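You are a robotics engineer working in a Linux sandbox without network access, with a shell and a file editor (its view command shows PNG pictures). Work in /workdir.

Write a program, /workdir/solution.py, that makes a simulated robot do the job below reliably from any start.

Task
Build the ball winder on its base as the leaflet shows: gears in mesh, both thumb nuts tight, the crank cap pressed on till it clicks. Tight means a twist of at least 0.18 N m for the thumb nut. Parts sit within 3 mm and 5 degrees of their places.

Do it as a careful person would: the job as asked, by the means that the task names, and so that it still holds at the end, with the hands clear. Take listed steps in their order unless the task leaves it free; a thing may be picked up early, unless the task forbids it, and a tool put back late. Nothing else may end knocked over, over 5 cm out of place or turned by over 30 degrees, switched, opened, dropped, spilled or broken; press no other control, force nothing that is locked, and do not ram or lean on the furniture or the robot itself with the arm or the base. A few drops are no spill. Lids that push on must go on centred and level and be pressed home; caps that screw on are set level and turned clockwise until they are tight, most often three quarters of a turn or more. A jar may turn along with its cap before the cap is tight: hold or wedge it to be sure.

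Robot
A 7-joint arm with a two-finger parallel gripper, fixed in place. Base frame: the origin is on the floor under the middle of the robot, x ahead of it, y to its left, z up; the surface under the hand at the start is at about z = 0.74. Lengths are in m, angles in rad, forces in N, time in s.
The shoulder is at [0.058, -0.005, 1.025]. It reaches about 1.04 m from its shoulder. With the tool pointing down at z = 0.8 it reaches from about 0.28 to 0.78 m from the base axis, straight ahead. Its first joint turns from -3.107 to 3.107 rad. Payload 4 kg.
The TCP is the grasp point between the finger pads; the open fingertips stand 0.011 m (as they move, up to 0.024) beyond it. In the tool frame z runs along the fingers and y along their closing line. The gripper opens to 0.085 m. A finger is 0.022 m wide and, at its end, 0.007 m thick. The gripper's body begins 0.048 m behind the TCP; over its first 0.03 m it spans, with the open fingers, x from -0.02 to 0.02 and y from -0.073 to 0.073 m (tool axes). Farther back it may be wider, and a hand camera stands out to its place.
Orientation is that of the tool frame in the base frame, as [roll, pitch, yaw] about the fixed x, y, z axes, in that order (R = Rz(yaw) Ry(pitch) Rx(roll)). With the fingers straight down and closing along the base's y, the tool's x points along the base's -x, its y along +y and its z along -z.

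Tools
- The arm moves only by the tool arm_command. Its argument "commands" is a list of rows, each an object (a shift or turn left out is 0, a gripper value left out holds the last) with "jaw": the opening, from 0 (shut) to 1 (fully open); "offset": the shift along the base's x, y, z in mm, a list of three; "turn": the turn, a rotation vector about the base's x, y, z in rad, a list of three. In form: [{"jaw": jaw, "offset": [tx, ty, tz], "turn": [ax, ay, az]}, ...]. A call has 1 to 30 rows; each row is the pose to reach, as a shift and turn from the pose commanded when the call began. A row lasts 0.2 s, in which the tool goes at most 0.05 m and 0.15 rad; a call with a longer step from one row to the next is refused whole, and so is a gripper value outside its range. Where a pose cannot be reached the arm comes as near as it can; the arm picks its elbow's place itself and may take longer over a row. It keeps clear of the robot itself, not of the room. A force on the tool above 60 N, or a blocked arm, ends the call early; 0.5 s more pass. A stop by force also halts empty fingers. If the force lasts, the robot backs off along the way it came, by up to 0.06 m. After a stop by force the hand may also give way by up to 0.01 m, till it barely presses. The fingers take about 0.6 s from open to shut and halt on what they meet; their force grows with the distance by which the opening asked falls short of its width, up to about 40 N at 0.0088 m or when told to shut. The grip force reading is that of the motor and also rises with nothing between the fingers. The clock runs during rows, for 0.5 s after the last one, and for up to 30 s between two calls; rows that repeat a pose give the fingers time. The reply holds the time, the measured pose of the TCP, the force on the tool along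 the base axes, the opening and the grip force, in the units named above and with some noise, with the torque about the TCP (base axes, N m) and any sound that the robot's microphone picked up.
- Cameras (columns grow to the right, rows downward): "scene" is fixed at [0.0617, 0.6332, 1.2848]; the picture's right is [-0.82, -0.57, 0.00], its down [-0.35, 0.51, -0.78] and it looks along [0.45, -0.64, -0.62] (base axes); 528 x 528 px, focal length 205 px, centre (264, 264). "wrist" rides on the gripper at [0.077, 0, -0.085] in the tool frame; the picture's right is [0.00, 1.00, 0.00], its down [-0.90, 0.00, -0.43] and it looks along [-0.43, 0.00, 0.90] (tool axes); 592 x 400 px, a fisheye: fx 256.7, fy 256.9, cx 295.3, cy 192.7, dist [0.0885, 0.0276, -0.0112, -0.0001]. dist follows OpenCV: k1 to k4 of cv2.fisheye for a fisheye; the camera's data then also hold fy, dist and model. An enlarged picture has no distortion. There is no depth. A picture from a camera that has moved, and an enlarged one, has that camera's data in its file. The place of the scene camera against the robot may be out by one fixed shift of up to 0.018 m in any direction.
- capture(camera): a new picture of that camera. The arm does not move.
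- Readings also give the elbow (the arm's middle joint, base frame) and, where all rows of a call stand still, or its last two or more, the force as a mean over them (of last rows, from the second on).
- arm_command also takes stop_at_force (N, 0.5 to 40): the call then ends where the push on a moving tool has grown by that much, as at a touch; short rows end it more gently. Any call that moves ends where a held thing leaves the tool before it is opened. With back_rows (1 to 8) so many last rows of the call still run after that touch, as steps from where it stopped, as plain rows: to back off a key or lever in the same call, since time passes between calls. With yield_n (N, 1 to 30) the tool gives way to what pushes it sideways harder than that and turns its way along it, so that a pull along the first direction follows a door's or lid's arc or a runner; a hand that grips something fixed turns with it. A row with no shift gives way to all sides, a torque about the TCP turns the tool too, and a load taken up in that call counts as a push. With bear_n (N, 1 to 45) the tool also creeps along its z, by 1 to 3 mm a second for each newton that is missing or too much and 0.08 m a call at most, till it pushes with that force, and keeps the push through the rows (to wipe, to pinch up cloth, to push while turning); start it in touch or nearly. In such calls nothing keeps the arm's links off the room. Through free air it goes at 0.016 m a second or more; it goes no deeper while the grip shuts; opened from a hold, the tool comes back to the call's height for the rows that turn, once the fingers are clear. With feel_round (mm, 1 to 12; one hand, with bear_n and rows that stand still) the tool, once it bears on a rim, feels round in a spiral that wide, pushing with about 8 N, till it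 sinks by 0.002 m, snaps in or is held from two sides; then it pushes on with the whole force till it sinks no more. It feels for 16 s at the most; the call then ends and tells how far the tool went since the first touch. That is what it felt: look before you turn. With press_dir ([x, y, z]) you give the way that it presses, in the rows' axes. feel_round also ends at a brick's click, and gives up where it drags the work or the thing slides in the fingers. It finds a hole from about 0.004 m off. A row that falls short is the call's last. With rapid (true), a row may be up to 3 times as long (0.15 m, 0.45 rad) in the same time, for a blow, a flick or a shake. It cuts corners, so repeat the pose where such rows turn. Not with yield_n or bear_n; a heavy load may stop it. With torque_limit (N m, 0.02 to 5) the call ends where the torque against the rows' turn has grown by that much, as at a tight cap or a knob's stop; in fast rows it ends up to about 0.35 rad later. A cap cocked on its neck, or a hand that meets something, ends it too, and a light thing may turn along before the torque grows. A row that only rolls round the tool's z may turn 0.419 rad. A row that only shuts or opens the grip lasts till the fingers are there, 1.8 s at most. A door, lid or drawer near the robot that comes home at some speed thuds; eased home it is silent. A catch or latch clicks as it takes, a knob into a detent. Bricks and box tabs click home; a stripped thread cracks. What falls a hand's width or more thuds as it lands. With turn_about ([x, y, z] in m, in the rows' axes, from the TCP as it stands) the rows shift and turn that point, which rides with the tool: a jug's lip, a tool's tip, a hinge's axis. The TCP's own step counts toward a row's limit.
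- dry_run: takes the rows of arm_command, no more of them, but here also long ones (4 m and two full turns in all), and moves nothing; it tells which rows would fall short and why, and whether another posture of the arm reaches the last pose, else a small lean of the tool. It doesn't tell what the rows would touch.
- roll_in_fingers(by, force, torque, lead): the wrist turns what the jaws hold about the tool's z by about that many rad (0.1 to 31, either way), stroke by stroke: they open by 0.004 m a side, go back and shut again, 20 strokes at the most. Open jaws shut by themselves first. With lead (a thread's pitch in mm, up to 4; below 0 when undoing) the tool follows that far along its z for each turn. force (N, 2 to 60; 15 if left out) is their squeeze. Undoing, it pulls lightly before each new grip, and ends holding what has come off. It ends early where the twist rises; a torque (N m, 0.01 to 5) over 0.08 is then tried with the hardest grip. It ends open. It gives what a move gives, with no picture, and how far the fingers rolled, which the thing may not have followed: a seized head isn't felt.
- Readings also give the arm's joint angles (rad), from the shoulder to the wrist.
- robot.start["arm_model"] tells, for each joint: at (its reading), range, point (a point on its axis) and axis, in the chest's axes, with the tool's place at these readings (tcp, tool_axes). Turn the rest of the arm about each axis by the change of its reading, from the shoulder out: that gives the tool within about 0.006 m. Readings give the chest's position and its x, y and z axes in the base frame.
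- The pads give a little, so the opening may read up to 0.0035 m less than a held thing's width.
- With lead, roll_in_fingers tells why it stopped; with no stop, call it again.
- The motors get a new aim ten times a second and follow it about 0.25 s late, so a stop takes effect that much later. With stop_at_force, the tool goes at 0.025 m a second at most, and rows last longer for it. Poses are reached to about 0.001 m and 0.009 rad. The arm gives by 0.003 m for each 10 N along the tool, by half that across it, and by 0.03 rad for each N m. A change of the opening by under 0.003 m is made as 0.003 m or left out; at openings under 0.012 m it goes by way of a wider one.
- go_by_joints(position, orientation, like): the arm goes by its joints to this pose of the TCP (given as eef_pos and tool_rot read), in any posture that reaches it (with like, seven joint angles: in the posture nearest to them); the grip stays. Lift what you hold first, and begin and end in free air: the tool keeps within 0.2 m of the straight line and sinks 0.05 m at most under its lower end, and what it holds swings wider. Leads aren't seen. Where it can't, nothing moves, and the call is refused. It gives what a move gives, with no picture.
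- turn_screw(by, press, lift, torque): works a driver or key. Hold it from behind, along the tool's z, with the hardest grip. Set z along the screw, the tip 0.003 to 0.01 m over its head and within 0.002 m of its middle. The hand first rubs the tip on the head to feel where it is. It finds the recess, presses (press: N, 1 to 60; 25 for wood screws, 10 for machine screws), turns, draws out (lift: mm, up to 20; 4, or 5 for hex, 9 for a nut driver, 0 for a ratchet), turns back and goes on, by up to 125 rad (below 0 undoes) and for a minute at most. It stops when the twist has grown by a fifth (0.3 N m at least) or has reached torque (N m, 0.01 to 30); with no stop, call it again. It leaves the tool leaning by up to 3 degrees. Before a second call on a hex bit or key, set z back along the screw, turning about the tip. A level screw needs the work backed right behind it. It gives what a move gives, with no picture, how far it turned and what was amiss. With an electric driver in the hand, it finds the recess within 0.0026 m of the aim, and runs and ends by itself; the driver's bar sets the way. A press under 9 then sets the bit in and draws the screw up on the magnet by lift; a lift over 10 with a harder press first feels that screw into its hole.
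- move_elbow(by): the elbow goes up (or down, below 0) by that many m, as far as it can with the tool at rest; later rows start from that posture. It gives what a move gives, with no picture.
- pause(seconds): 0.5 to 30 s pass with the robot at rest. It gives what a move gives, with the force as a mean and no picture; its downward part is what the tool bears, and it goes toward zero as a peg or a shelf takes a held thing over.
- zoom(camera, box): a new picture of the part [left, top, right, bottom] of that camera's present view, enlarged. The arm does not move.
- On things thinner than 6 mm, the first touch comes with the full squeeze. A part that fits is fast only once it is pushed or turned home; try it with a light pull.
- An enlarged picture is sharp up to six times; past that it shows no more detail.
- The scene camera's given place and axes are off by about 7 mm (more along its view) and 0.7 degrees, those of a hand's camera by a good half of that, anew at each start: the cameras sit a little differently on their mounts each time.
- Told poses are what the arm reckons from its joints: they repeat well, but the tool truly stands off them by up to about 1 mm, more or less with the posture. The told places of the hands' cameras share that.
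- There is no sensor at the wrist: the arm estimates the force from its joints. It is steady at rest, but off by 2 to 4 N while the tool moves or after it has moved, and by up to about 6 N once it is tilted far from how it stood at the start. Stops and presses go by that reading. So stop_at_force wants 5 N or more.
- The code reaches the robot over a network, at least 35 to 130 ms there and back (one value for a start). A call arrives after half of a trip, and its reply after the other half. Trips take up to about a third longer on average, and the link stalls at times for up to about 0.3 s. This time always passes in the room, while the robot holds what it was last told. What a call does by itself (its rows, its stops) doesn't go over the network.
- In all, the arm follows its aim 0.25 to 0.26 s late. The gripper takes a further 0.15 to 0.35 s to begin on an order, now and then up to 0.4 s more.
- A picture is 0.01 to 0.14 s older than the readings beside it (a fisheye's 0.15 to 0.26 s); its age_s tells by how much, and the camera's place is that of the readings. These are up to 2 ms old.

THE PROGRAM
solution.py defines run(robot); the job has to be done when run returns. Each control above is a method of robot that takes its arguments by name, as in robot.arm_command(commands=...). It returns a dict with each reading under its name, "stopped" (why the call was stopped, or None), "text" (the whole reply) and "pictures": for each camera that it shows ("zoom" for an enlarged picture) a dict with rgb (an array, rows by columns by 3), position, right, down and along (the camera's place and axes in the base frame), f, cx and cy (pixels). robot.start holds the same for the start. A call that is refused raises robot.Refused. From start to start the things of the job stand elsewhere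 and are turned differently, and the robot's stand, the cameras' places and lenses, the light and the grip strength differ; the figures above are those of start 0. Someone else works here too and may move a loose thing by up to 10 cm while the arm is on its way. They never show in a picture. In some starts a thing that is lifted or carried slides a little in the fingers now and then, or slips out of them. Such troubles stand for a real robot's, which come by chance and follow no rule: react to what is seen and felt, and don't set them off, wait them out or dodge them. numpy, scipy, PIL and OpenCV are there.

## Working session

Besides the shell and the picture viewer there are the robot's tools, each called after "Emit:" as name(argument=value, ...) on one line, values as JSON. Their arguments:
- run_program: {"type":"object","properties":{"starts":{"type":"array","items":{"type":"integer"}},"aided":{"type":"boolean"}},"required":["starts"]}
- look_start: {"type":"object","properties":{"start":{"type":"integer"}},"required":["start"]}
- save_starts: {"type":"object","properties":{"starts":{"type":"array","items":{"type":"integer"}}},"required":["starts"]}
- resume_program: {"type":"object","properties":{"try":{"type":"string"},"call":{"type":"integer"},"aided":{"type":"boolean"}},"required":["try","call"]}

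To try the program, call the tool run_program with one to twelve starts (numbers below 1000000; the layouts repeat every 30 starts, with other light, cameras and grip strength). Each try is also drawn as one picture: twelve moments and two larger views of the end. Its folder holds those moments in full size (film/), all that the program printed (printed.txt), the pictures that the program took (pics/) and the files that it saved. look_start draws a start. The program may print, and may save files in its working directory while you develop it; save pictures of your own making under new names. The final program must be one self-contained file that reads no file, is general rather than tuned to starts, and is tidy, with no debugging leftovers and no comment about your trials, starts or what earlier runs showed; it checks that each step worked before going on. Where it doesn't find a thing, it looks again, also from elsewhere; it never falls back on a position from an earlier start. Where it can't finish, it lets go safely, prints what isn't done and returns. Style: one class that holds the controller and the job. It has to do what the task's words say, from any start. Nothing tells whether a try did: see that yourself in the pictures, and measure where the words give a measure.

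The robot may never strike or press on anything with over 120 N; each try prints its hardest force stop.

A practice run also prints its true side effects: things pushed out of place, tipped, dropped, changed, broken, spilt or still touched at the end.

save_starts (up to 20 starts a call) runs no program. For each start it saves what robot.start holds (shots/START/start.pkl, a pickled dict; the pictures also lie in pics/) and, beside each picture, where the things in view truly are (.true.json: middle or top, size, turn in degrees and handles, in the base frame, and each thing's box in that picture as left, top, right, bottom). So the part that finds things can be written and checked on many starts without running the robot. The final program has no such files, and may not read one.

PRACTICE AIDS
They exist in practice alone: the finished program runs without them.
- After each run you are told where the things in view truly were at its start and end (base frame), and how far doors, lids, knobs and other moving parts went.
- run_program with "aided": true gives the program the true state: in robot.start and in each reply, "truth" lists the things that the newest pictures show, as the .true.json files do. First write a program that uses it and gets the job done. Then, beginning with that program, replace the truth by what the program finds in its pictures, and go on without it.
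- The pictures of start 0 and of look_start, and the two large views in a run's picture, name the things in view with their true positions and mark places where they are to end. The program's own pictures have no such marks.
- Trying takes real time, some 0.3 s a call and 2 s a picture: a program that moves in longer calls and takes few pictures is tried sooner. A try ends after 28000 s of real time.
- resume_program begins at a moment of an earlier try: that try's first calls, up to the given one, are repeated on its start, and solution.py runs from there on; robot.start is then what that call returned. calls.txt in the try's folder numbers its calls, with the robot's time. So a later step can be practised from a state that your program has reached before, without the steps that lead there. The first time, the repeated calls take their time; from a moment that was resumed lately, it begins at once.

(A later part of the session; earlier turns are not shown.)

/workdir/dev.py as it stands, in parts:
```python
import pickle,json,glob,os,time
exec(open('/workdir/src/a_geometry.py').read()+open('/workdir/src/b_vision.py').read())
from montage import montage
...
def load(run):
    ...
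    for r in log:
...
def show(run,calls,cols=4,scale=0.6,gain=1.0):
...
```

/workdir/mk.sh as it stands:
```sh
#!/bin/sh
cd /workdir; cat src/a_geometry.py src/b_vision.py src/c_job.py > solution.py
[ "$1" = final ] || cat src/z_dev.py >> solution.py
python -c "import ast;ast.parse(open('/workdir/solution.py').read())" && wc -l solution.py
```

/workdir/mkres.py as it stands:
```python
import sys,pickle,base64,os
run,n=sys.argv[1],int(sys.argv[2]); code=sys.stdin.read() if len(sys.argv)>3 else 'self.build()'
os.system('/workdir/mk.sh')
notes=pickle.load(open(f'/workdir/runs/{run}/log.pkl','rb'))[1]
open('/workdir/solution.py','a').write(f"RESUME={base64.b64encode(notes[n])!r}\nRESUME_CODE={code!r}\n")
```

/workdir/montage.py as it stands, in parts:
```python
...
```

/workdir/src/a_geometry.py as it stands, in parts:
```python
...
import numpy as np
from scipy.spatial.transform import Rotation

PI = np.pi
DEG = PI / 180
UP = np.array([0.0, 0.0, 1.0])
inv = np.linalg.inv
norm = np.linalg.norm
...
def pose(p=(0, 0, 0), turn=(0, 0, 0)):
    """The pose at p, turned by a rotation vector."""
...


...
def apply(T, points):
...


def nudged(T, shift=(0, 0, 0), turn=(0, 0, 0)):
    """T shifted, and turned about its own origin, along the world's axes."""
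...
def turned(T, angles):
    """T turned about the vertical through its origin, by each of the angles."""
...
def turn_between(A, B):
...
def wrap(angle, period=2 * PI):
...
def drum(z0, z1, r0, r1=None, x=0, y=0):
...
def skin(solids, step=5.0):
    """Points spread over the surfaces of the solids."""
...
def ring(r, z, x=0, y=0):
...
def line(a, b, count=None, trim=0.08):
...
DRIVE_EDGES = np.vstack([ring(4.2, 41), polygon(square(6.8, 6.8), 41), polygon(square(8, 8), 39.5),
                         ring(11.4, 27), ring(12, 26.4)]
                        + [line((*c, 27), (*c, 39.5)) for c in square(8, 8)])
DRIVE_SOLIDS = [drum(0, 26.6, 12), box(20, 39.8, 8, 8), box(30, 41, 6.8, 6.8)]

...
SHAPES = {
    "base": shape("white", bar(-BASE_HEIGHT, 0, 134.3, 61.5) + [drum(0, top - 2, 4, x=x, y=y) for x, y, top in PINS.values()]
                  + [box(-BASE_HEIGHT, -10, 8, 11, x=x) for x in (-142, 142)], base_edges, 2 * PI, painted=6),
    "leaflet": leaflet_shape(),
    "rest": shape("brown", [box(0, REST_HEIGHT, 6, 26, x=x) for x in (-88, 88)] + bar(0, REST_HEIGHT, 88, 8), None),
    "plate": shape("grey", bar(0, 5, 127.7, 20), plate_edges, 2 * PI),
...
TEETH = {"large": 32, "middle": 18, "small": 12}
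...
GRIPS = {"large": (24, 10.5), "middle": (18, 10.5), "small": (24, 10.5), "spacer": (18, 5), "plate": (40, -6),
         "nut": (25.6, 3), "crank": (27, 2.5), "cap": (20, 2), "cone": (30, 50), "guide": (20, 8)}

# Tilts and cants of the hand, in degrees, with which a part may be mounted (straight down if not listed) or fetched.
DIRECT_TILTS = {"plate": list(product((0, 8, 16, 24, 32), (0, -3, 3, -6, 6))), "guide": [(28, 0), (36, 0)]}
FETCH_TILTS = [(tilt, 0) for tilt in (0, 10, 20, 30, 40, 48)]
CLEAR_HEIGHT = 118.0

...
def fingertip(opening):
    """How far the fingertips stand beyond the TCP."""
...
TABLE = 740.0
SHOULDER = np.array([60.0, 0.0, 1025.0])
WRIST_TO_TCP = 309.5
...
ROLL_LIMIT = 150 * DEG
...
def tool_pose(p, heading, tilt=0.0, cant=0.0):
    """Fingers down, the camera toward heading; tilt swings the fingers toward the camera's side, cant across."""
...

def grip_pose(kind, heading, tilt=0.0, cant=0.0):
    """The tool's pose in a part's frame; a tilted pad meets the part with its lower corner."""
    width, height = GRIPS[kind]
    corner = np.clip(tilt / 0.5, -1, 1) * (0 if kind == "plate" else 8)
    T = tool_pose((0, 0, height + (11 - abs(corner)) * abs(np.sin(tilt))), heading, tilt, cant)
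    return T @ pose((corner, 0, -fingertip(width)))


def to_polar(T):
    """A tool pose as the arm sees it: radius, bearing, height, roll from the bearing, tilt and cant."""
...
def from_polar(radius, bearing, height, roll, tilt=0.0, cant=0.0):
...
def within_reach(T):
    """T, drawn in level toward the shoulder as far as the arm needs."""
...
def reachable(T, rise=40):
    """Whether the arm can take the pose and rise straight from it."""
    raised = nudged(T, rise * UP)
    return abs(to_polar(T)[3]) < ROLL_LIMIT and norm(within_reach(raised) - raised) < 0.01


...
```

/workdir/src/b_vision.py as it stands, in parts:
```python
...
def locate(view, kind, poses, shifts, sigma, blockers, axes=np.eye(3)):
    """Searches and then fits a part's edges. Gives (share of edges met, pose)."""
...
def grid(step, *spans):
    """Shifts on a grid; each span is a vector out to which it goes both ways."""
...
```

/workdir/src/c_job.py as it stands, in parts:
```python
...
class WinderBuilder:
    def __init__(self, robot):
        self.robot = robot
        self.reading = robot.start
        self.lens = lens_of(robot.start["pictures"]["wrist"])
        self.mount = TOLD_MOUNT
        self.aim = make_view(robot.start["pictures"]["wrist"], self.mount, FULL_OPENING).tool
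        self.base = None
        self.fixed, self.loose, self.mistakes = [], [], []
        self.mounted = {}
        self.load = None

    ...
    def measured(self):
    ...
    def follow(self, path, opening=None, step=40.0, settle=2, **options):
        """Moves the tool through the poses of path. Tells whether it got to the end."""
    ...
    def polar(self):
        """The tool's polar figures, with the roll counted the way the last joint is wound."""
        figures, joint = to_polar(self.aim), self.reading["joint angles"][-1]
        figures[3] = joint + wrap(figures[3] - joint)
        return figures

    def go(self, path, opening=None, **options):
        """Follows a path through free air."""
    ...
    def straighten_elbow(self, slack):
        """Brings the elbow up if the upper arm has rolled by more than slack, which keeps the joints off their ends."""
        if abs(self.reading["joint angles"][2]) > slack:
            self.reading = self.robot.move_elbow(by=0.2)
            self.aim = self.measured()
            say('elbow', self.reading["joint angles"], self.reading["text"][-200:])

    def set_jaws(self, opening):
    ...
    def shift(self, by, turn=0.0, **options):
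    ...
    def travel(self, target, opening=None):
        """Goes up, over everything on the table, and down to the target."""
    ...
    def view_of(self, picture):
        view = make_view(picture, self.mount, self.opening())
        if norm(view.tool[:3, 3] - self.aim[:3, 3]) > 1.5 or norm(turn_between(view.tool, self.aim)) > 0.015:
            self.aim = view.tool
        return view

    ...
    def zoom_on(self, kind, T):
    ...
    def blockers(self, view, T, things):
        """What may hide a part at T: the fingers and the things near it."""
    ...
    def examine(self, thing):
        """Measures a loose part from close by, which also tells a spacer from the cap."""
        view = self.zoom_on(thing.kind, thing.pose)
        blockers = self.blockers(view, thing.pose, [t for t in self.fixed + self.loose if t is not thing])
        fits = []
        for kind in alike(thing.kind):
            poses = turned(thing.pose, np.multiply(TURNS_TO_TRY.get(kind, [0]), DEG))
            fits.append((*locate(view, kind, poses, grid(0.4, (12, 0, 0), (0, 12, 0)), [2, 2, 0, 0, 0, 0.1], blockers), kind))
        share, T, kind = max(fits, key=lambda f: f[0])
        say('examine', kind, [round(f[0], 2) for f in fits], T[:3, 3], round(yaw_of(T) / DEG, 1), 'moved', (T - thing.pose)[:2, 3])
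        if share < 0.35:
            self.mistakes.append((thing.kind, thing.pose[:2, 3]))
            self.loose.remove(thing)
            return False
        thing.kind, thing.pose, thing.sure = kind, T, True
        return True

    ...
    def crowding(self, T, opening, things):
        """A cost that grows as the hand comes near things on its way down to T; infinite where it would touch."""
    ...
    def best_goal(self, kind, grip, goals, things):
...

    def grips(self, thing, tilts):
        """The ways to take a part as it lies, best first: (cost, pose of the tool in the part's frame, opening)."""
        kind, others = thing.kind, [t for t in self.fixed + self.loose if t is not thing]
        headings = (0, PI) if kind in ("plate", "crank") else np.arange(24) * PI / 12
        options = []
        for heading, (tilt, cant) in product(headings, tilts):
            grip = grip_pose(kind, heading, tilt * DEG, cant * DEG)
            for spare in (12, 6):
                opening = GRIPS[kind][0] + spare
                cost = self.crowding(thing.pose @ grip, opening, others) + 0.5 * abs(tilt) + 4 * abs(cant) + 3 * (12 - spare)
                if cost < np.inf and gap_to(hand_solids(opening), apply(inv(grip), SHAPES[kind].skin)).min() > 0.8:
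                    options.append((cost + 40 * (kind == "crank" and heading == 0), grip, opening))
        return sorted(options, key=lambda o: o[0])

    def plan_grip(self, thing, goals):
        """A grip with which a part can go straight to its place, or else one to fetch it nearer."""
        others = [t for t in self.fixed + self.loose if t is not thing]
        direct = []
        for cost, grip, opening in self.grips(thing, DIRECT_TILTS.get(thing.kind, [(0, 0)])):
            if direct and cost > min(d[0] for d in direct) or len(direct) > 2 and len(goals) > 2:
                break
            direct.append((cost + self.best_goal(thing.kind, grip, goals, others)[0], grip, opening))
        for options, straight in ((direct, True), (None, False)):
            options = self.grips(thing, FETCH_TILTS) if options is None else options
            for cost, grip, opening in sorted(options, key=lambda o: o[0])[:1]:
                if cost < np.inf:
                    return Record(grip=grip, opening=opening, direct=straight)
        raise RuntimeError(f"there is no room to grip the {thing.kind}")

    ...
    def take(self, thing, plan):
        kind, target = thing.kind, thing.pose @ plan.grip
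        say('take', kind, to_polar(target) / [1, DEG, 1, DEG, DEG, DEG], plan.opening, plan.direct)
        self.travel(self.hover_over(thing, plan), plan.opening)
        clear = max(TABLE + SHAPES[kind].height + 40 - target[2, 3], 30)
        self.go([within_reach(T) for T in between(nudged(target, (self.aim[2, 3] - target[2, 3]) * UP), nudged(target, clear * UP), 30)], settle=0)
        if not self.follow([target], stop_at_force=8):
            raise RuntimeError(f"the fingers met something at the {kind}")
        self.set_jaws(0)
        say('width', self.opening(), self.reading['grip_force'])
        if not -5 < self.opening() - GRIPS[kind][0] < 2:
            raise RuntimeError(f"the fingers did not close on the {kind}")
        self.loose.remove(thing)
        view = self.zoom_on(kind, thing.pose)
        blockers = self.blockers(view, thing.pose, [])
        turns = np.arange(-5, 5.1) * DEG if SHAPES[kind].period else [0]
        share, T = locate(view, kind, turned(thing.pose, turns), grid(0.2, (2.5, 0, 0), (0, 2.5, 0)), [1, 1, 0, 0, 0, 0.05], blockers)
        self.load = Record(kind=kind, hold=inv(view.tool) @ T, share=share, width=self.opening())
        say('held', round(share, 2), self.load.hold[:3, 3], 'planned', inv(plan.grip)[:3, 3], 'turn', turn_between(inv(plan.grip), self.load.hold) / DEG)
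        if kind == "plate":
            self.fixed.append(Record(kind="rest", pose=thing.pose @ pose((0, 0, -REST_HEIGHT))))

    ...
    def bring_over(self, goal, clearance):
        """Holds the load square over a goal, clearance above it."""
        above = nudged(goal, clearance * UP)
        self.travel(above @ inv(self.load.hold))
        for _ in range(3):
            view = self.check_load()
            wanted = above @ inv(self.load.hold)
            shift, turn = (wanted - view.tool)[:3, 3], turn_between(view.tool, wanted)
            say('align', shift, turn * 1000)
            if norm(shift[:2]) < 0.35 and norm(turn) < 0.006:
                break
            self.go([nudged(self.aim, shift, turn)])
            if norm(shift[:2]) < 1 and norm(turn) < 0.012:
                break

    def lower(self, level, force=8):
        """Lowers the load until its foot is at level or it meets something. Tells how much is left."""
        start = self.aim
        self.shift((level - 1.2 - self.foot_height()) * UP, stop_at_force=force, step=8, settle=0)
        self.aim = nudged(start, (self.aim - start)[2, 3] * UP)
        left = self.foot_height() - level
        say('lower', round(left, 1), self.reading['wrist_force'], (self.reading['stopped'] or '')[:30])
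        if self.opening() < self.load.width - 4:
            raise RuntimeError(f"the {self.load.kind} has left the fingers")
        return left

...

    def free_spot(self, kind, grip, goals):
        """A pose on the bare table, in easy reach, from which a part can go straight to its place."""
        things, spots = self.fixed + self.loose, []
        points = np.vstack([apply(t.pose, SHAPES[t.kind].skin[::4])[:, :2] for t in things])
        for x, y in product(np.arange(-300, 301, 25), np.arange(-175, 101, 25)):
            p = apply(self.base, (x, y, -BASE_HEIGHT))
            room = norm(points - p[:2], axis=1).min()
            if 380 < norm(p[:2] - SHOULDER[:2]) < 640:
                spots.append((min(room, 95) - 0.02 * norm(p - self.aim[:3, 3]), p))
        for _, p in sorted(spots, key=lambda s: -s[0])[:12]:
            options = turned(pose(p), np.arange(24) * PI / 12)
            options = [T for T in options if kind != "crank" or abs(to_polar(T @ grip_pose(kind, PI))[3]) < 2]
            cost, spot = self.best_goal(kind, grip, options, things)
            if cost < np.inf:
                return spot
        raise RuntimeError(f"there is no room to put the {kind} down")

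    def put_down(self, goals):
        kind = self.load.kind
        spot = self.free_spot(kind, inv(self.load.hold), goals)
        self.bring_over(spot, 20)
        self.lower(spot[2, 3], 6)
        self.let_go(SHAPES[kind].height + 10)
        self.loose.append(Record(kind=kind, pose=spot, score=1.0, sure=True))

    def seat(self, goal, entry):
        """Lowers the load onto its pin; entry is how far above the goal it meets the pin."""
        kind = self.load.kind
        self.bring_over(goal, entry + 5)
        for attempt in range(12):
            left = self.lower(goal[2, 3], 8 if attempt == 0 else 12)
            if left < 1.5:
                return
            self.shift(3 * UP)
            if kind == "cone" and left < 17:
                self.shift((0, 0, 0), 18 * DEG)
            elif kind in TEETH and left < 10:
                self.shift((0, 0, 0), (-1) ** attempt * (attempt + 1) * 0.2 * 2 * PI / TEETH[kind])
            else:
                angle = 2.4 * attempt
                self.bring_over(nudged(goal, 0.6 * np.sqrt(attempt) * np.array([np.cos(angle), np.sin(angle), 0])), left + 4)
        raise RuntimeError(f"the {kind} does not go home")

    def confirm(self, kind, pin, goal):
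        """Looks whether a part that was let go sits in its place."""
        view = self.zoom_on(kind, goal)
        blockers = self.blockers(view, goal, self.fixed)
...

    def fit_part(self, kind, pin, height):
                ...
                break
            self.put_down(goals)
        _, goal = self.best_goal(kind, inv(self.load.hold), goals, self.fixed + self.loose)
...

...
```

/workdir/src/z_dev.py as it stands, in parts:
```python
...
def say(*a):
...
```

View /tmp/m.png

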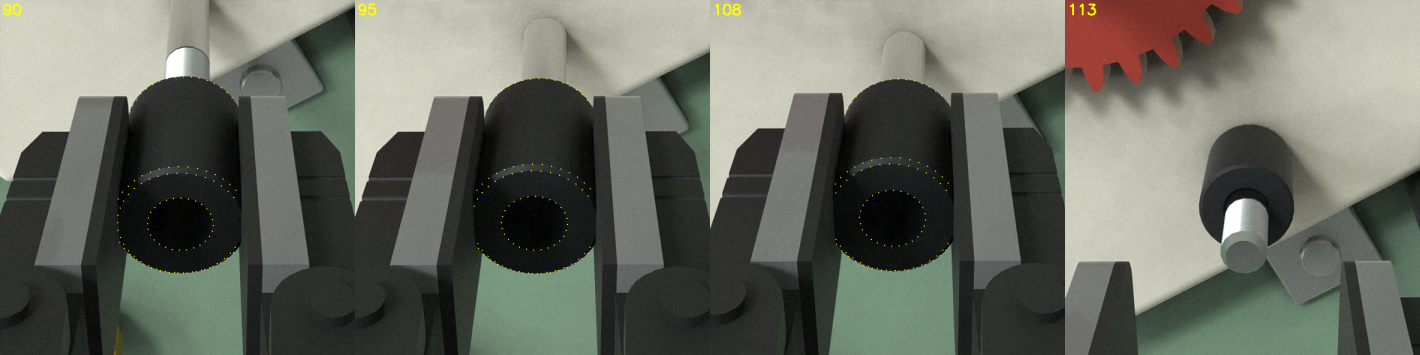

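```bash
cd /workdir && python - <<'EOF'
a=open('src/a_geometry.py').read()
a=a.replace('''def grip_pose(kind, heading, tilt=0.0, cant=0.0):
    """The tool's pose in a part's frame; a tilted pad meets the part with its lower corner."""
    width, height = GRIPS[kind]
    corner = np.clip(tilt / 0.5, -1, 1) * (0 if kind == "plate" else 8)
    T = tool_pose((0, 0, height + (11 - abs(corner)) * abs(np.sin(tilt))), heading, tilt, cant)
    return T @ pose((corner, 0, -fingertip(width)))
''','''def grip_pose(kind, heading, tilt=0.0, cant=0.0, aside=0.0):
    """The tool's pose in a part's frame, aside along the pads; a tilted pad meets the part with its lower corner."""
    width, height = GRIPS[kind]
    aside += min(tilt / 0.5, 1) * (0 if kind == "plate" else 8)
    T = tool_pose((0, 0, height + (11 - aside) * np.sin(tilt)), heading, tilt, cant)
    return T @ pose((aside, 0, -fingertip(width)))
''')
a=a.replace('''    raised = nudged(T, rise * UP)
    return abs(to_polar(T)[3]) < ROLL_LIMIT and norm(within_reach(raised) - raised) < 0.01
''','''    raised, wrist = nudged(T, rise * UP), apply(T, (0, 0, -WRIST_TO_TCP)) - SHOULDER
    return abs(to_polar(T)[3]) < ROLL_LIMIT and norm(wrist) > 275 and norm(within_reach(raised) - raised) < 0.01
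''')
a=a.replace('''# Tilts and cants of the hand, in degrees, with which a part may be mounted (straight down if not listed) or fetched.
DIRECT_TILTS = {"plate": list(product((0, 8, 16, 24, 32), (0, -3, 3, -6, 6))), "guide": [(28, 0), (36, 0)]}
FETCH_TILTS = [(tilt, 0) for tilt in (0, 10, 20, 30, 40, 48)]
''','''# How the hand may stand to a part to mount it, or to fetch it: tilt and cant in degrees, and how far aside.
STRAIGHT = [(0, 0, aside) for aside in (0, -4.5, 4.5)]
MOUNTING = {"plate": list(product((0, 8, 16, 24, 32), (0, -3, 3, -6, 6), [0])), "guide": [(28, 0, 0), (36, 0, 0)],
            "nut": STRAIGHT[:1], "cap": STRAIGHT[:1]}
FETCHING = [(0, 0, aside) for aside in (0, -7, 7)] + [(tilt, 0, 0) for tilt in range(7, 56, 7)]
''')
a=a.replace("ring(11.4, 27), ring(12, 26.4)]","ring(11.4, 28), ring(12, 27.4)]").replace("line((*c, 27), (*c, 39.5))","line((*c, 28), (*c, 39.5))").replace("drum(0, 26.6, 12)","drum(0, 27.6, 12)")
a=a.replace("from scipy.spatial.transform","from scipy.spatial import ConvexHull\nfrom scipy.spatial.transform")
open('src/a_geometry.py','w').write(a)

c=open('src/c_job.py').read()
c=c.replace('''        figures[3] = joint + wrap(figures[3] - joint)
''','''        if abs(figures[3]) > ROLL_LIMIT:
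            figures[3] = joint + wrap(figures[3] - joint)
''')
c=c.replace('''            say('elbow', self.reading["joint angles"], self.reading["text"][-200:])
''','''            say('elbow', self.reading["joint angles"])
''')
c=c.replace('''        if norm(view.tool[:3, 3] - self.aim[:3, 3]) > 1.5 or norm(turn_between(view.tool, self.aim)) > 0.015:
            self.aim = view.tool
''','''        self.aim = nudged(self.aim, 0.5 * (view.tool - self.aim)[:3, 3], 0.5 * turn_between(self.aim, view.tool))
''')
c=c.replace('''        for heading, (tilt, cant) in product(headings, tilts):
            grip = grip_pose(kind, heading, tilt * DEG, cant * DEG)
            for spare in (12, 6):
                opening = GRIPS[kind][0] + spare
                cost = self.crowding(thing.pose @ grip, opening, others) + 0.5 * abs(tilt) + 4 * abs(cant) + 3 * (12 - spare)
''','''        for heading, (tilt, cant, aside) in product(headings, stances):
            grip = grip_pose(kind, heading, tilt * DEG, cant * DEG, aside)
            awkward = tilt * (0.5 + abs(to_polar(thing.pose @ grip)[3])) + 4 * abs(cant) + 5 * abs(aside)
            for spare in (12, 6):
                opening = GRIPS[kind][0] + spare
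                cost = self.crowding(thing.pose @ grip, opening, others) + awkward + 3 * (12 - spare)
''').replace("def grips(self, thing, tilts)","def grips(self, thing, stances)").replace("DIRECT_TILTS.get(thing.kind, [(0, 0)])","MOUNTING.get(thing.kind, STRAIGHT)").replace("FETCH_TILTS","FETCHING")
c=c.replace("grid(0.2, (2.5, 0, 0), (0, 2.5, 0)), [1, 1, 0, 0, 0, 0.05], blockers)","grid(0.2, (2.5, 0, 0), (0, 2.5, 0)), [1, 1, 0.3, 0, 0, 0.05], blockers)")
c=c.replace("stop_at_force=force, step=8, settle=0)","stop_at_force=force, step=1.6, settle=0)")
c=c.replace('''        spots = []''','')
i=c.index("    def free_spot"); j=c.index("    def put_down")
c=c[:i]+'''    def free_spot(self, kind, grip):
        """A pose on the bare table, between the places where things stood, that the hand reaches from straight above."""
        things, spots = self.fixed + self.loose, []
        points = np.vstack([apply(t.pose, SHAPES[t.kind].skin[::4])[:, :2] for t in things])
        sides = ConvexHull(np.vstack([points, self.taken_from])).equations
        for radius, bearing in product(range(400, 691, 20), to_polar(self.base)[1] + np.arange(-50, 51, 2) * DEG):
            p = from_polar(radius, bearing, TABLE, 0)[:3, 3]
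            if (sides @ (*p[:2], 1)).max() < -10:
                spots.append((min(norm(points - p[:2], axis=1).min(), 75) - 0.06 * norm(p - self.aim[:3, 3]), p))
        for _, p in sorted(spots, key=lambda s: -s[0])[:40]:
            options = turned(pose(p), np.arange(24) * PI / 12)
            options = [T for T in options if kind != "crank" or abs(to_polar(T @ grip_pose(kind, PI))[3]) < 2]
            cost, spot = self.best_goal(kind, grip, options, things)
            if cost < np.inf:
                return spot
        raise RuntimeError(f"there is no room to put the {kind} down")

'''+c[j:]
c=c.replace("def put_down(self, goals):","def put_down(self):").replace("self.free_spot(kind, inv(self.load.hold), goals)","self.free_spot(kind, inv(self.load.hold))").replace("self.put_down(goals)","self.put_down()")
c=c.replace("        self.loose.remove(thing)\n        view = self.zoom_on(kind, thing.pose)","        self.loose.remove(thing)\n        self.taken_from.append(thing.pose[:2, 3])\n        view = self.zoom_on(kind, thing.pose)")
c=c.replace("self.fixed, self.loose, self.mistakes = [], [], []","self.fixed, self.loose, self.mistakes, self.taken_from = [], [], [], []")
i=c.index("    def seat("); j=c.index("    def confirm")
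c=c[:i]+'''    def feel_round(self, radius):
        """Presses the load lightly on what stopped it and circles, so that it can drop over an edge."""
        start = self.aim
        spiral = [(radius * t * np.cos(5 * PI * t), radius * t * np.sin(5 * PI * t), -1.5) for t in np.linspace(0, 1, 27) ** 0.7]
        self.follow([nudged(start, p) for p in spiral + [(0, 0, -1.5)]], settle=0)

    def twist(self, angle):
        """Lifts the load a little and turns it about its own axis."""
        part = self.aim @ self.load.hold
        self.go([nudged(self.aim, 2.5 * UP), nudged(part, 2.5 * UP, (0, 0, angle)) @ inv(self.load.hold)], settle=1)

    def seat(self, goal, entry):
        """Lowers the load onto its pin; entry is how far above the goal it meets the pin."""
        kind = self.load.kind
        self.bring_over(goal, entry + 4)
        for attempt in range(12):
            left = self.lower(goal[2, 3], 6 if attempt < 2 else 10)
            if left < 1.5:
                return
            if kind == "cone" and left < 17 and attempt != 6:
                self.twist(18 * DEG)
            elif kind in TEETH and left < 10:
                self.twist((-1) ** attempt * (attempt + 1) * 0.2 * 2 * PI / TEETH[kind])
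            elif attempt % 2 == 0:
                self.feel_round(1.2 + 0.2 * attempt)
            else:
                self.shift(4 * UP)
                self.bring_over(goal, left + 4)
        raise RuntimeError(f"the {kind} does not go home")

'''+c[j:]
c=c.replace("        self.travel(above @ inv(self.load.hold))\n","""        if norm((self.aim @ self.load.hold - above)[:3, 3]) > 8:
            self.travel(above @ inv(self.load.hold))
""")
c=c.replace("            say('align', shift, turn * 1000)\n","""            say('align', shift, turn * 1000)
            if self.load.kind != 'x':
                sh, B = locate(view, "base", [self.base], grid(0.2, (1.5, 0, 0), (0, 1.5, 0)), [0.5, 0.5, 0, 0, 0, 0], self.blockers(view, goal, self.fixed[2:]) + [(SHAPES[self.load.kind].solids, view.tool @ self.load.hold, 1)])
                say('pin', round(sh, 2), view.tool[:3, :3].T @ (B - self.base)[:3, 3])
""")
open('src/c_job.py','w').write(c)
EOF
echo 'self.taken_from=[]; self.build()' | python mkres.py 012_start0 113 code
```

```text
1284 solution.py
```

Emit:
resume_program(try="012_start0", call=113, aided=true)

```text
start 0: the program ran to its end; ended at 282 s after 41 calls; force stops 0; side effects: bw nut is still touched; picture: runs/013_start0/film.png
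truly, at the start (base frame, m): large gear middle [0.504, 0.449, 0.76], turned -165.0 degrees; middle gear middle [0.489, 0.553, 0.75], turned 160.0 degrees; small gear middle [0.359, 0.232, 0.76], turned 38.0 degrees; bridge plate middle [0.708, 0.37, 0.754], turned -79.0 degrees; spacer middle [0.619, 0.005, 0.752], turned 91.0 degrees; spacer middle [0.495, 0.194, 0.752], turned 163.0 degrees; crank middle [0.645, -0.093, 0.764], turned -35.0 degrees; winding cone middle [0.388, 0.038, 0.784], turned 52.0 degrees; yarn guide middle [0.598, -0.187, 0.791], turned -72.0 degrees; thumb nut middle [0.697, -0.198, 0.747], turned 111.0 degrees; thumb nut middle [0.503, -0.04, 0.747], turned 179.0 degrees; crank cap middle [0.708, 0.01, 0.748], turned 44.0 degrees; leaflet middle [0.884, 0.15, 0.873], turned -90.0 degrees
truly, at the end (base frame, m): large gear middle [0.585, 0.105, 0.778], turned 180.0 degrees; middle gear middle [0.585, 0.168, 0.768], turned -179.0 degrees; small gear middle [0.585, 0.206, 0.778], turned 88.0 degrees; bridge plate middle [0.585, 0.151, 0.782], turned -90.0 degrees; spacer middle [0.585, 0.035, 0.768], turned -146.0 degrees; crank middle [0.645, -0.093, 0.764], turned -35.0 degrees; winding cone middle [0.388, 0.038, 0.784], turned 52.0 degrees; yarn guide middle [0.598, -0.187, 0.791], turned -72.0 degrees; thumb nut middle [0.697, -0.198, 0.747], turned 111.0 degrees; thumb nut middle [0.586, 0.035, 0.805], turned -166.0 degrees; crank cap middle [0.708, 0.01, 0.748], turned 44.0 degrees; leaflet middle [0.884, 0.15, 0.873], turned -90.0 degrees; plate rest middle [0.708, 0.37, 0.746], turned -79.0 degrees
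cpu 12 calls 41 time 281.8
```

```bash
cd /workdir && cut -c1-220 runs/013_start0/say.txt; tail -3 runs/013_start0/calls.txt; python - <<'EOF'
exec(open('dev.py').read())
log,n=load('013_start0')
z=[r['n'] for r in log if r['name']=='zoom']; print(z)
show('013_start0',z[-8:],gain=1.3)
EOF
```

```text
[0] == spacer left 0
[3] examine spacer [0.89, 0.48] [618.1    5.21 740.  ] -0.0 moved [-0.2  -2.91]
[3] take spacer [558.1    0.07 769.41 -90.07   0.    -0.  ] 24 True
[7] width 17.9 40.1
[8] held 0.89 [-4.06  0.33 29.02] planned [-4.5  -0.   29.41] turn [-0.01  0.18 -0.03]
[8] goal [591.77  26.88 784.99   3.12  -0.18   0.01]
[10] load 0.89 0.87 [ 0.05 -0.   -0.  ] -0.0 | free 0.88 [ 0.14  0.   -0.14] [ 0.02 -0.1  -0.  ]
[10] align [-0.19  0.28  0.05] [2.02 2.59 3.19]
[10] pin 0.88 [-0.68  0.7   0.  ]
[11] lower 26.9 [1.8, -0.3, 0.4] stopped in row 16: the force o
[13] lower 0.4 [0.5, 0.3, 2.7] 
[16] confirm spacer 0.33 [-0.03 -0.02 -1.06] -0.0
[16] == plate None 24
[19] examine plate [0.97] [707.98 369.57 752.  ] -79.4 moved [-1.77 -3.06]
[19] take plate [743.94  29.24 770.85  71.36  16.    -0.  ] 52 True
[23] width 40.0 39.1
[24] held 0.95 [ 0.47  0.18 20.09] planned [ 0.82  0.   19.84] turn [ 0.25  0.02 -0.01]
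[24] goal [543.67  15.39 799.16  74.64  15.98  -0.25]
[26] load 0.95 0.87 [0.15 0.01 0.04] -0.0 | free 0.88 [ 0.39  0.05 -0.28] [-0.   -0.11  0.01]
[26] align [ 0.18 -0.18  0.66] [ 0.8  -0.72 -2.97]
[26] pin 0.89 [-0.56  0.2  -0.16]
[27] lower 0.4 [2.5, 0.1, 3.8] 
[30] confirm plate 0.91 [ 0.37 -0.03  0.04] 0.2
[30] == nut right 29
[33] examine nut [0.57] [502.06 -40.67 740.  ] -0.0 moved [-0.86 -0.52]
[33] take nut [443.93  -5.26 767.06   5.26  -0.     0.  ] 37.6 True
[37] width 26.0 39.7
[38] held 0.34 [-0.3   0.24 27.01] planned [ 0.   -0.   27.06] turn [ 0.14 -0.23  0.28]
[38] goal [525.83   3.88 811.99  11.44   0.23  -0.14]
[40] load 0.34 0.42 [-0.06  0.04 -0.  ] -0.0 | free 0.45 [0.15 0.06 0.19] [-0.04  1.97 -0.  ]
[40] align [ 0.29 -0.13 -0.5 ] [-3.4   1.77 -1.44]
[40] pin 0.0 [0. 0. 0.]
[41] lower 13.3 [1.5, -0.1, 0.4] stopped in row 8: the force on
152 279.1 s arm_command
153 279.1 s zoom
154 281.8 s arm_command
[3, 8, 10, 16, 19, 24, 26, 30, 33, 38, 40]
```

View /tmp/m.png

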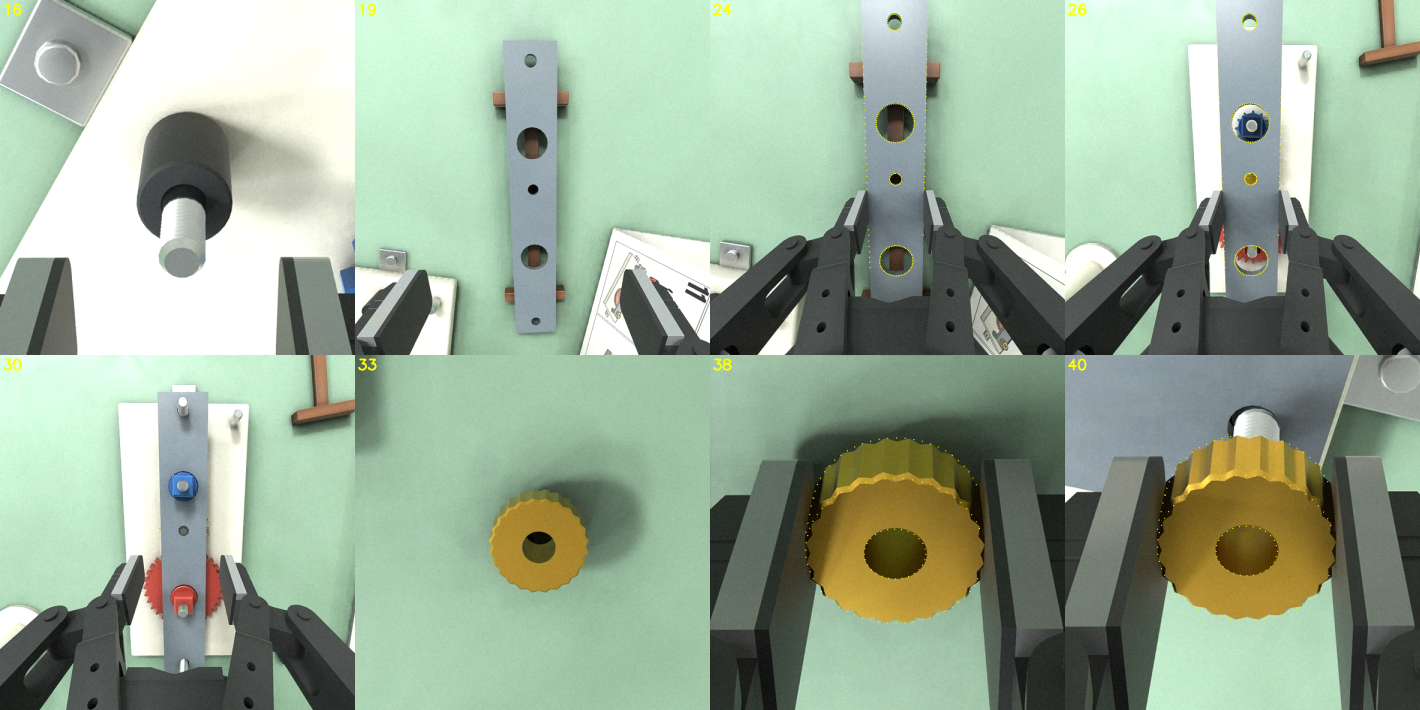

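```bash
cd /workdir && python mkres.py 013_start0 41 code <<'EOF'
def tell(r):
    self.reading=r; self.aim=self.measured()
    say(' | '.join(l for l in r['text'].split('\n') if not l.startswith(('chest','elbow','joints allow'))))
    goal=self.base@pose((115,0,36))
    v=self.zoom_on('nut',goal)
    say([ (t['centre'],t['yaw'],t['tilt'],t['foot_top_z']) for t in TAP.log[-1]['truth'] if t['name']=='thumb nut'])
tell(self.reading)
tell(self.robot.roll_in_fingers(by=3.0,force=15,torque=0.25,lead=1.25))
tell(self.robot.roll_in_fingers(by=6.28,force=15,torque=0.25,lead=1.25))
tell(self.robot.roll_in_fingers(by=12.56,force=15,torque=0.25,lead=1.25))
EOF
```

```text
1284 solution.py
```

Emit:
resume_program(try="013_start0", call=154, aided=true)

```text
start 0: the program ran to its end; ended at 295 s after 7 calls; force stops 0; side effects: none; picture: runs/014_start0/film.png
truly, at the start (base frame, m): large gear middle [0.504, 0.449, 0.76], turned -165.0 degrees; middle gear middle [0.489, 0.553, 0.75], turned 160.0 degrees; small gear middle [0.359, 0.232, 0.76], turned 38.0 degrees; bridge plate middle [0.708, 0.37, 0.754], turned -79.0 degrees; spacer middle [0.619, 0.005, 0.752], turned 91.0 degrees; spacer middle [0.495, 0.194, 0.752], turned 163.0 degrees; crank middle [0.645, -0.093, 0.764], turned -35.0 degrees; winding cone middle [0.388, 0.038, 0.784], turned 52.0 degrees; yarn guide middle [0.598, -0.187, 0.791], turned -72.0 degrees; thumb nut middle [0.697, -0.198, 0.747], turned 111.0 degrees; thumb nut middle [0.503, -0.04, 0.747], turned 179.0 degrees; crank cap middle [0.708, 0.01, 0.748], turned 44.0 degrees; leaflet middle [0.884, 0.15, 0.873], turned -90.0 degrees
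truly, at the end (base frame, m): large gear middle [0.585, 0.105, 0.778], turned 180.0 degrees; middle gear middle [0.585, 0.168, 0.768], turned -179.0 degrees; small gear middle [0.585, 0.206, 0.778], turned 88.0 degrees; bridge plate middle [0.584, 0.151, 0.782], turned -90.0 degrees; spacer middle [0.585, 0.035, 0.768], turned -147.0 degrees; crank middle [0.645, -0.093, 0.764], turned -35.0 degrees; winding cone middle [0.388, 0.038, 0.784], turned 52.0 degrees; yarn guide middle [0.598, -0.187, 0.791], turned -72.0 degrees; thumb nut middle [0.697, -0.198, 0.747], turned 111.0 degrees; crank cap middle [0.708, 0.01, 0.748], turned 44.0 degrees; leaflet middle [0.884, 0.15, 0.873], turned -90.0 degrees; plate rest middle [0.708, 0.37, 0.746], turned -79.0 degrees
cpu 0 calls 7 time 294.7
```

```bash
cd /workdir && cat runs/014_start0/say.txt
```

```text
[0] time: 281.8 | eef_pos: [0.5848, 0.035, 0.8253] | tool_rot: [3.141, -0.005, 0.269] | wrist_force: [1.5, -0.1, 0.4] | moment: [-0.06, 0.25, 0.19] | gripper_width: 0.026 | grip_force: 39.7 | joint angles: [0.166, 0.738, 0.171, 1.532, -0.15, 0.878, 0.326] | stopped in row 8: the force on the tool changed by as much as was asked; the commanded pose now lies on the row's line, as far along as the tool got
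[1] [([0.697, -0.198, 0.747], 111.0, 0, [0.74, 0.755]), ([0.586, 0.035, 0.805], -166.0, 0, [0.798, 0.813])]
[2] time: 290.7 | eef_pos: [0.5882, 0.0339, 0.8255] | tool_rot: [-3.138, 0.002, -2.731] | wrist_force: [1.3, 0.2, -0.2] | mean force: [1.35, 0.22, 0.24] | moment: [-0.08, 0.28, 0.01] | gripper_width: 0.0389 | grip_force: 0.0 | joint angles: [0.513, 0.859, 0.801, 1.534, -0.677, 1.04, -2.265] | fingers rolled: 3.002 | strokes: 2
[3] [([0.697, -0.198, 0.747], 111.0, 0, [0.74, 0.755]), ([0.603, 0.029, 0.798], -9.0, 90, [0.78, 0.816])]
[4] time: 292.6 | eef_pos: [0.588, 0.034, 0.8251] | tool_rot: [-3.138, 0.002, -2.731] | wrist_force: [1.8, 1.1, 0.0] | mean force: [1.41, 0.43, 1.05] | moment: [-0.09, 0.32, 0.07] | gripper_width: 0.0 | grip_force: 32.4 | joint angles: [0.513, 0.859, 0.801, 1.536, -0.679, 1.038, -2.265] | fingers rolled: 0.0 | strokes: 0 | stopped: the grip shut on nothing
[5] [([0.697, -0.198, 0.747], 111.0, 0, [0.74, 0.755]), ([0.759, 0.081, 0.753], 163.0, 90, [0.735, 0.771])]
[6] time: 294.7 | eef_pos: [0.588, 0.034, 0.8252] | tool_rot: [-3.138, 0.002, -2.731] | wrist_force: [1.8, 1.0, -0.1] | mean force: [1.82, 1.05, -0.07] | moment: [-0.09, 0.32, 0.08] | gripper_width: 0.0 | grip_force: 32.6 | joint angles: [0.513, 0.859, 0.801, 1.536, -0.679, 1.038, -2.265] | fingers rolled: 0.0 | strokes: 0 | stopped: the jaws are shut, and hold nothing
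[7] [([0.697, -0.198, 0.747], 111.0, 0, [0.74, 0.755]), ([0.772, 0.058, 0.747], -44.0, 0, [0.74, 0.755])]
```

```bash
cd /workdir && cat > /tmp/pre.py <<'EOF'
def tell(r=None):
    if r is not None: self.reading=r; self.aim=self.measured()
    r=self.reading
    say(' | '.join(l for l in r['text'].split('\n') if not l.startswith(('chest','elbow','joints allow','joint ang','grip_f'))))
    v=self.zoom_on('nut',self.base@pose((115,0,36)))
    say([ (t['centre'],t['yaw'],t['tilt'],t['foot_top_z']) for t in TAP.log[-1]['truth'] if t['name']=='thumb nut'][-1:], v.tool[:3,3])
EOF
(cat /tmp/pre.py; cat <<'EOF'
self.feel_round(1.5); tell()
self.lower(785,6); tell()
self.shift((0,0,-1.5)); tell()
self.shift((0,0,0),-1.0); tell()
self.shift((0,0,0),-1.0); tell()
self.shift((0,0,4)); tell()
EOF
) | python mkres.py 013_start0 41 code
```

```text
1284 solution.py
```

Emit:
resume_program(try="013_start0", call=154, aided=true)

```text
start 0: the program ran to its end; ended at 297 s after 12 calls; force stops 0; side effects: bw nut is still touched; picture: runs/015_start0/film.png
truly, at the start (base frame, m): large gear middle [0.504, 0.449, 0.76], turned -165.0 degrees; middle gear middle [0.489, 0.553, 0.75], turned 160.0 degrees; small gear middle [0.359, 0.232, 0.76], turned 38.0 degrees; bridge plate middle [0.708, 0.37, 0.754], turned -79.0 degrees; spacer middle [0.619, 0.005, 0.752], turned 91.0 degrees; spacer middle [0.495, 0.194, 0.752], turned 163.0 degrees; crank middle [0.645, -0.093, 0.764], turned -35.0 degrees; winding cone middle [0.388, 0.038, 0.784], turned 52.0 degrees; yarn guide middle [0.598, -0.187, 0.791], turned -72.0 degrees; thumb nut middle [0.697, -0.198, 0.747], turned 111.0 degrees; thumb nut middle [0.503, -0.04, 0.747], turned 179.0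 degrees; crank cap middle [0.708, 0.01, 0.748], turned 44.0 degrees; leaflet middle [0.884, 0.15, 0.873], turned -90.0 degrees
truly, at the end (base frame, m): large gear middle [0.585, 0.105, 0.778], turned 180.0 degrees; middle gear middle [0.585, 0.168, 0.768], turned -179.0 degrees; small gear middle [0.585, 0.206, 0.778], turned 88.0 degrees; bridge plate middle [0.585, 0.151, 0.782], turned -90.0 degrees; spacer middle [0.585, 0.035, 0.768], turned -146.0 degrees; crank middle [0.645, -0.093, 0.764], turned -35.0 degrees; winding cone middle [0.388, 0.038, 0.784], turned 52.0 degrees; yarn guide middle [0.598, -0.187, 0.791], turned -72.0 degrees; thumb nut middle [0.697, -0.198, 0.747], turned 111.0 degrees; thumb nut middle [0.585, 0.035, 0.8], turned 79.0 degrees; crank cap middle [0.708, 0.01, 0.748], turned 44.0 degrees; leaflet middle [0.884, 0.15, 0.873], turned -90.0 degrees; plate rest middle [0.708, 0.37, 0.746], turned -79.0 degrees
cpu 0 calls 12 time 297.0
```

```bash
cd /workdir && cat runs/015_start0/say.txt
```

```text
[1] time: 287.9 | eef_pos: [0.5845, 0.0354, 0.8236] | tool_rot: [3.14, -0.002, 0.269] | wrist_force: [-1.1, -1.6, 0.3] | moment: [-0.03, 0.12, 0.09] | gripper_width: 0.026
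[2] [([0.585, 0.036, 0.804], -166.0, 0, [0.796, 0.811])] [583.82  35.37 823.45]
[3] lower 7.8 [-1.8, -1.0, 1.4] stopped in row 6: the force on
[3] time: 289.7 | eef_pos: [0.5842, 0.0349, 0.8198] | tool_rot: [3.14, -0.003, 0.267] | wrist_force: [-1.8, -1.0, 1.4] | moment: [-0.17, 0.05, 0.1] | gripper_width: 0.026 | stopped in row 6: the force on the tool changed by as much as was asked; the commanded pose now lies on the row's line, as far along as the tool got
[4] [([0.585, 0.035, 0.8], -166.0, 0, [0.792, 0.807])] [583.75  34.74 819.43]
[5] time: 290.9 | eef_pos: [0.5842, 0.0348, 0.8198] | tool_rot: [3.14, -0.003, 0.267] | wrist_force: [-2.4, -1.1, 3.0] | mean force: [-2.38, -1.09, 3.0] | moment: [-0.19, 0.08, 0.1] | gripper_width: 0.026
[6] [([0.585, 0.035, 0.8], -166.0, 0, [0.792, 0.807])] [583.76  34.74 819.42]
[7] time: 293.4 | eef_pos: [0.5844, 0.0356, 0.8198] | tool_rot: [3.138, -0.002, -0.731] | wrist_force: [-2.3, -0.7, 2.6] | mean force: [-2.25, -0.65, 2.57] | moment: [-0.16, 0.02, 0.22] | gripper_width: 0.026
[8] [([0.585, 0.035, 0.8], 137.0, 0, [0.792, 0.807])] [583.87  35.43 819.46]
[9] time: 295.8 | eef_pos: [0.5852, 0.0357, 0.8197] | tool_rot: [3.14, -0.002, -1.738] | wrist_force: [0.0, -0.9, 0.7] | mean force: [-0.11, -0.91, 0.67] | moment: [0.11, 0.0, 0.15] | gripper_width: 0.026
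[10] [([0.585, 0.035, 0.8], 79.0, 0, [0.792, 0.807])] [584.63  35.61 819.37]
[11] time: 297.0 | eef_pos: [0.5852, 0.0357, 0.8197] | tool_rot: [3.14, -0.002, -1.737] | wrist_force: [1.9, -0.6, -9.8] | mean force: [2.25, -0.67, -8.48] | moment: [0.11, -0.07, 0.15] | gripper_width: 0.026
[12] [([0.585, 0.035, 0.8], 79.0, 0, [0.792, 0.807])] [584.62  35.63 819.37]
```

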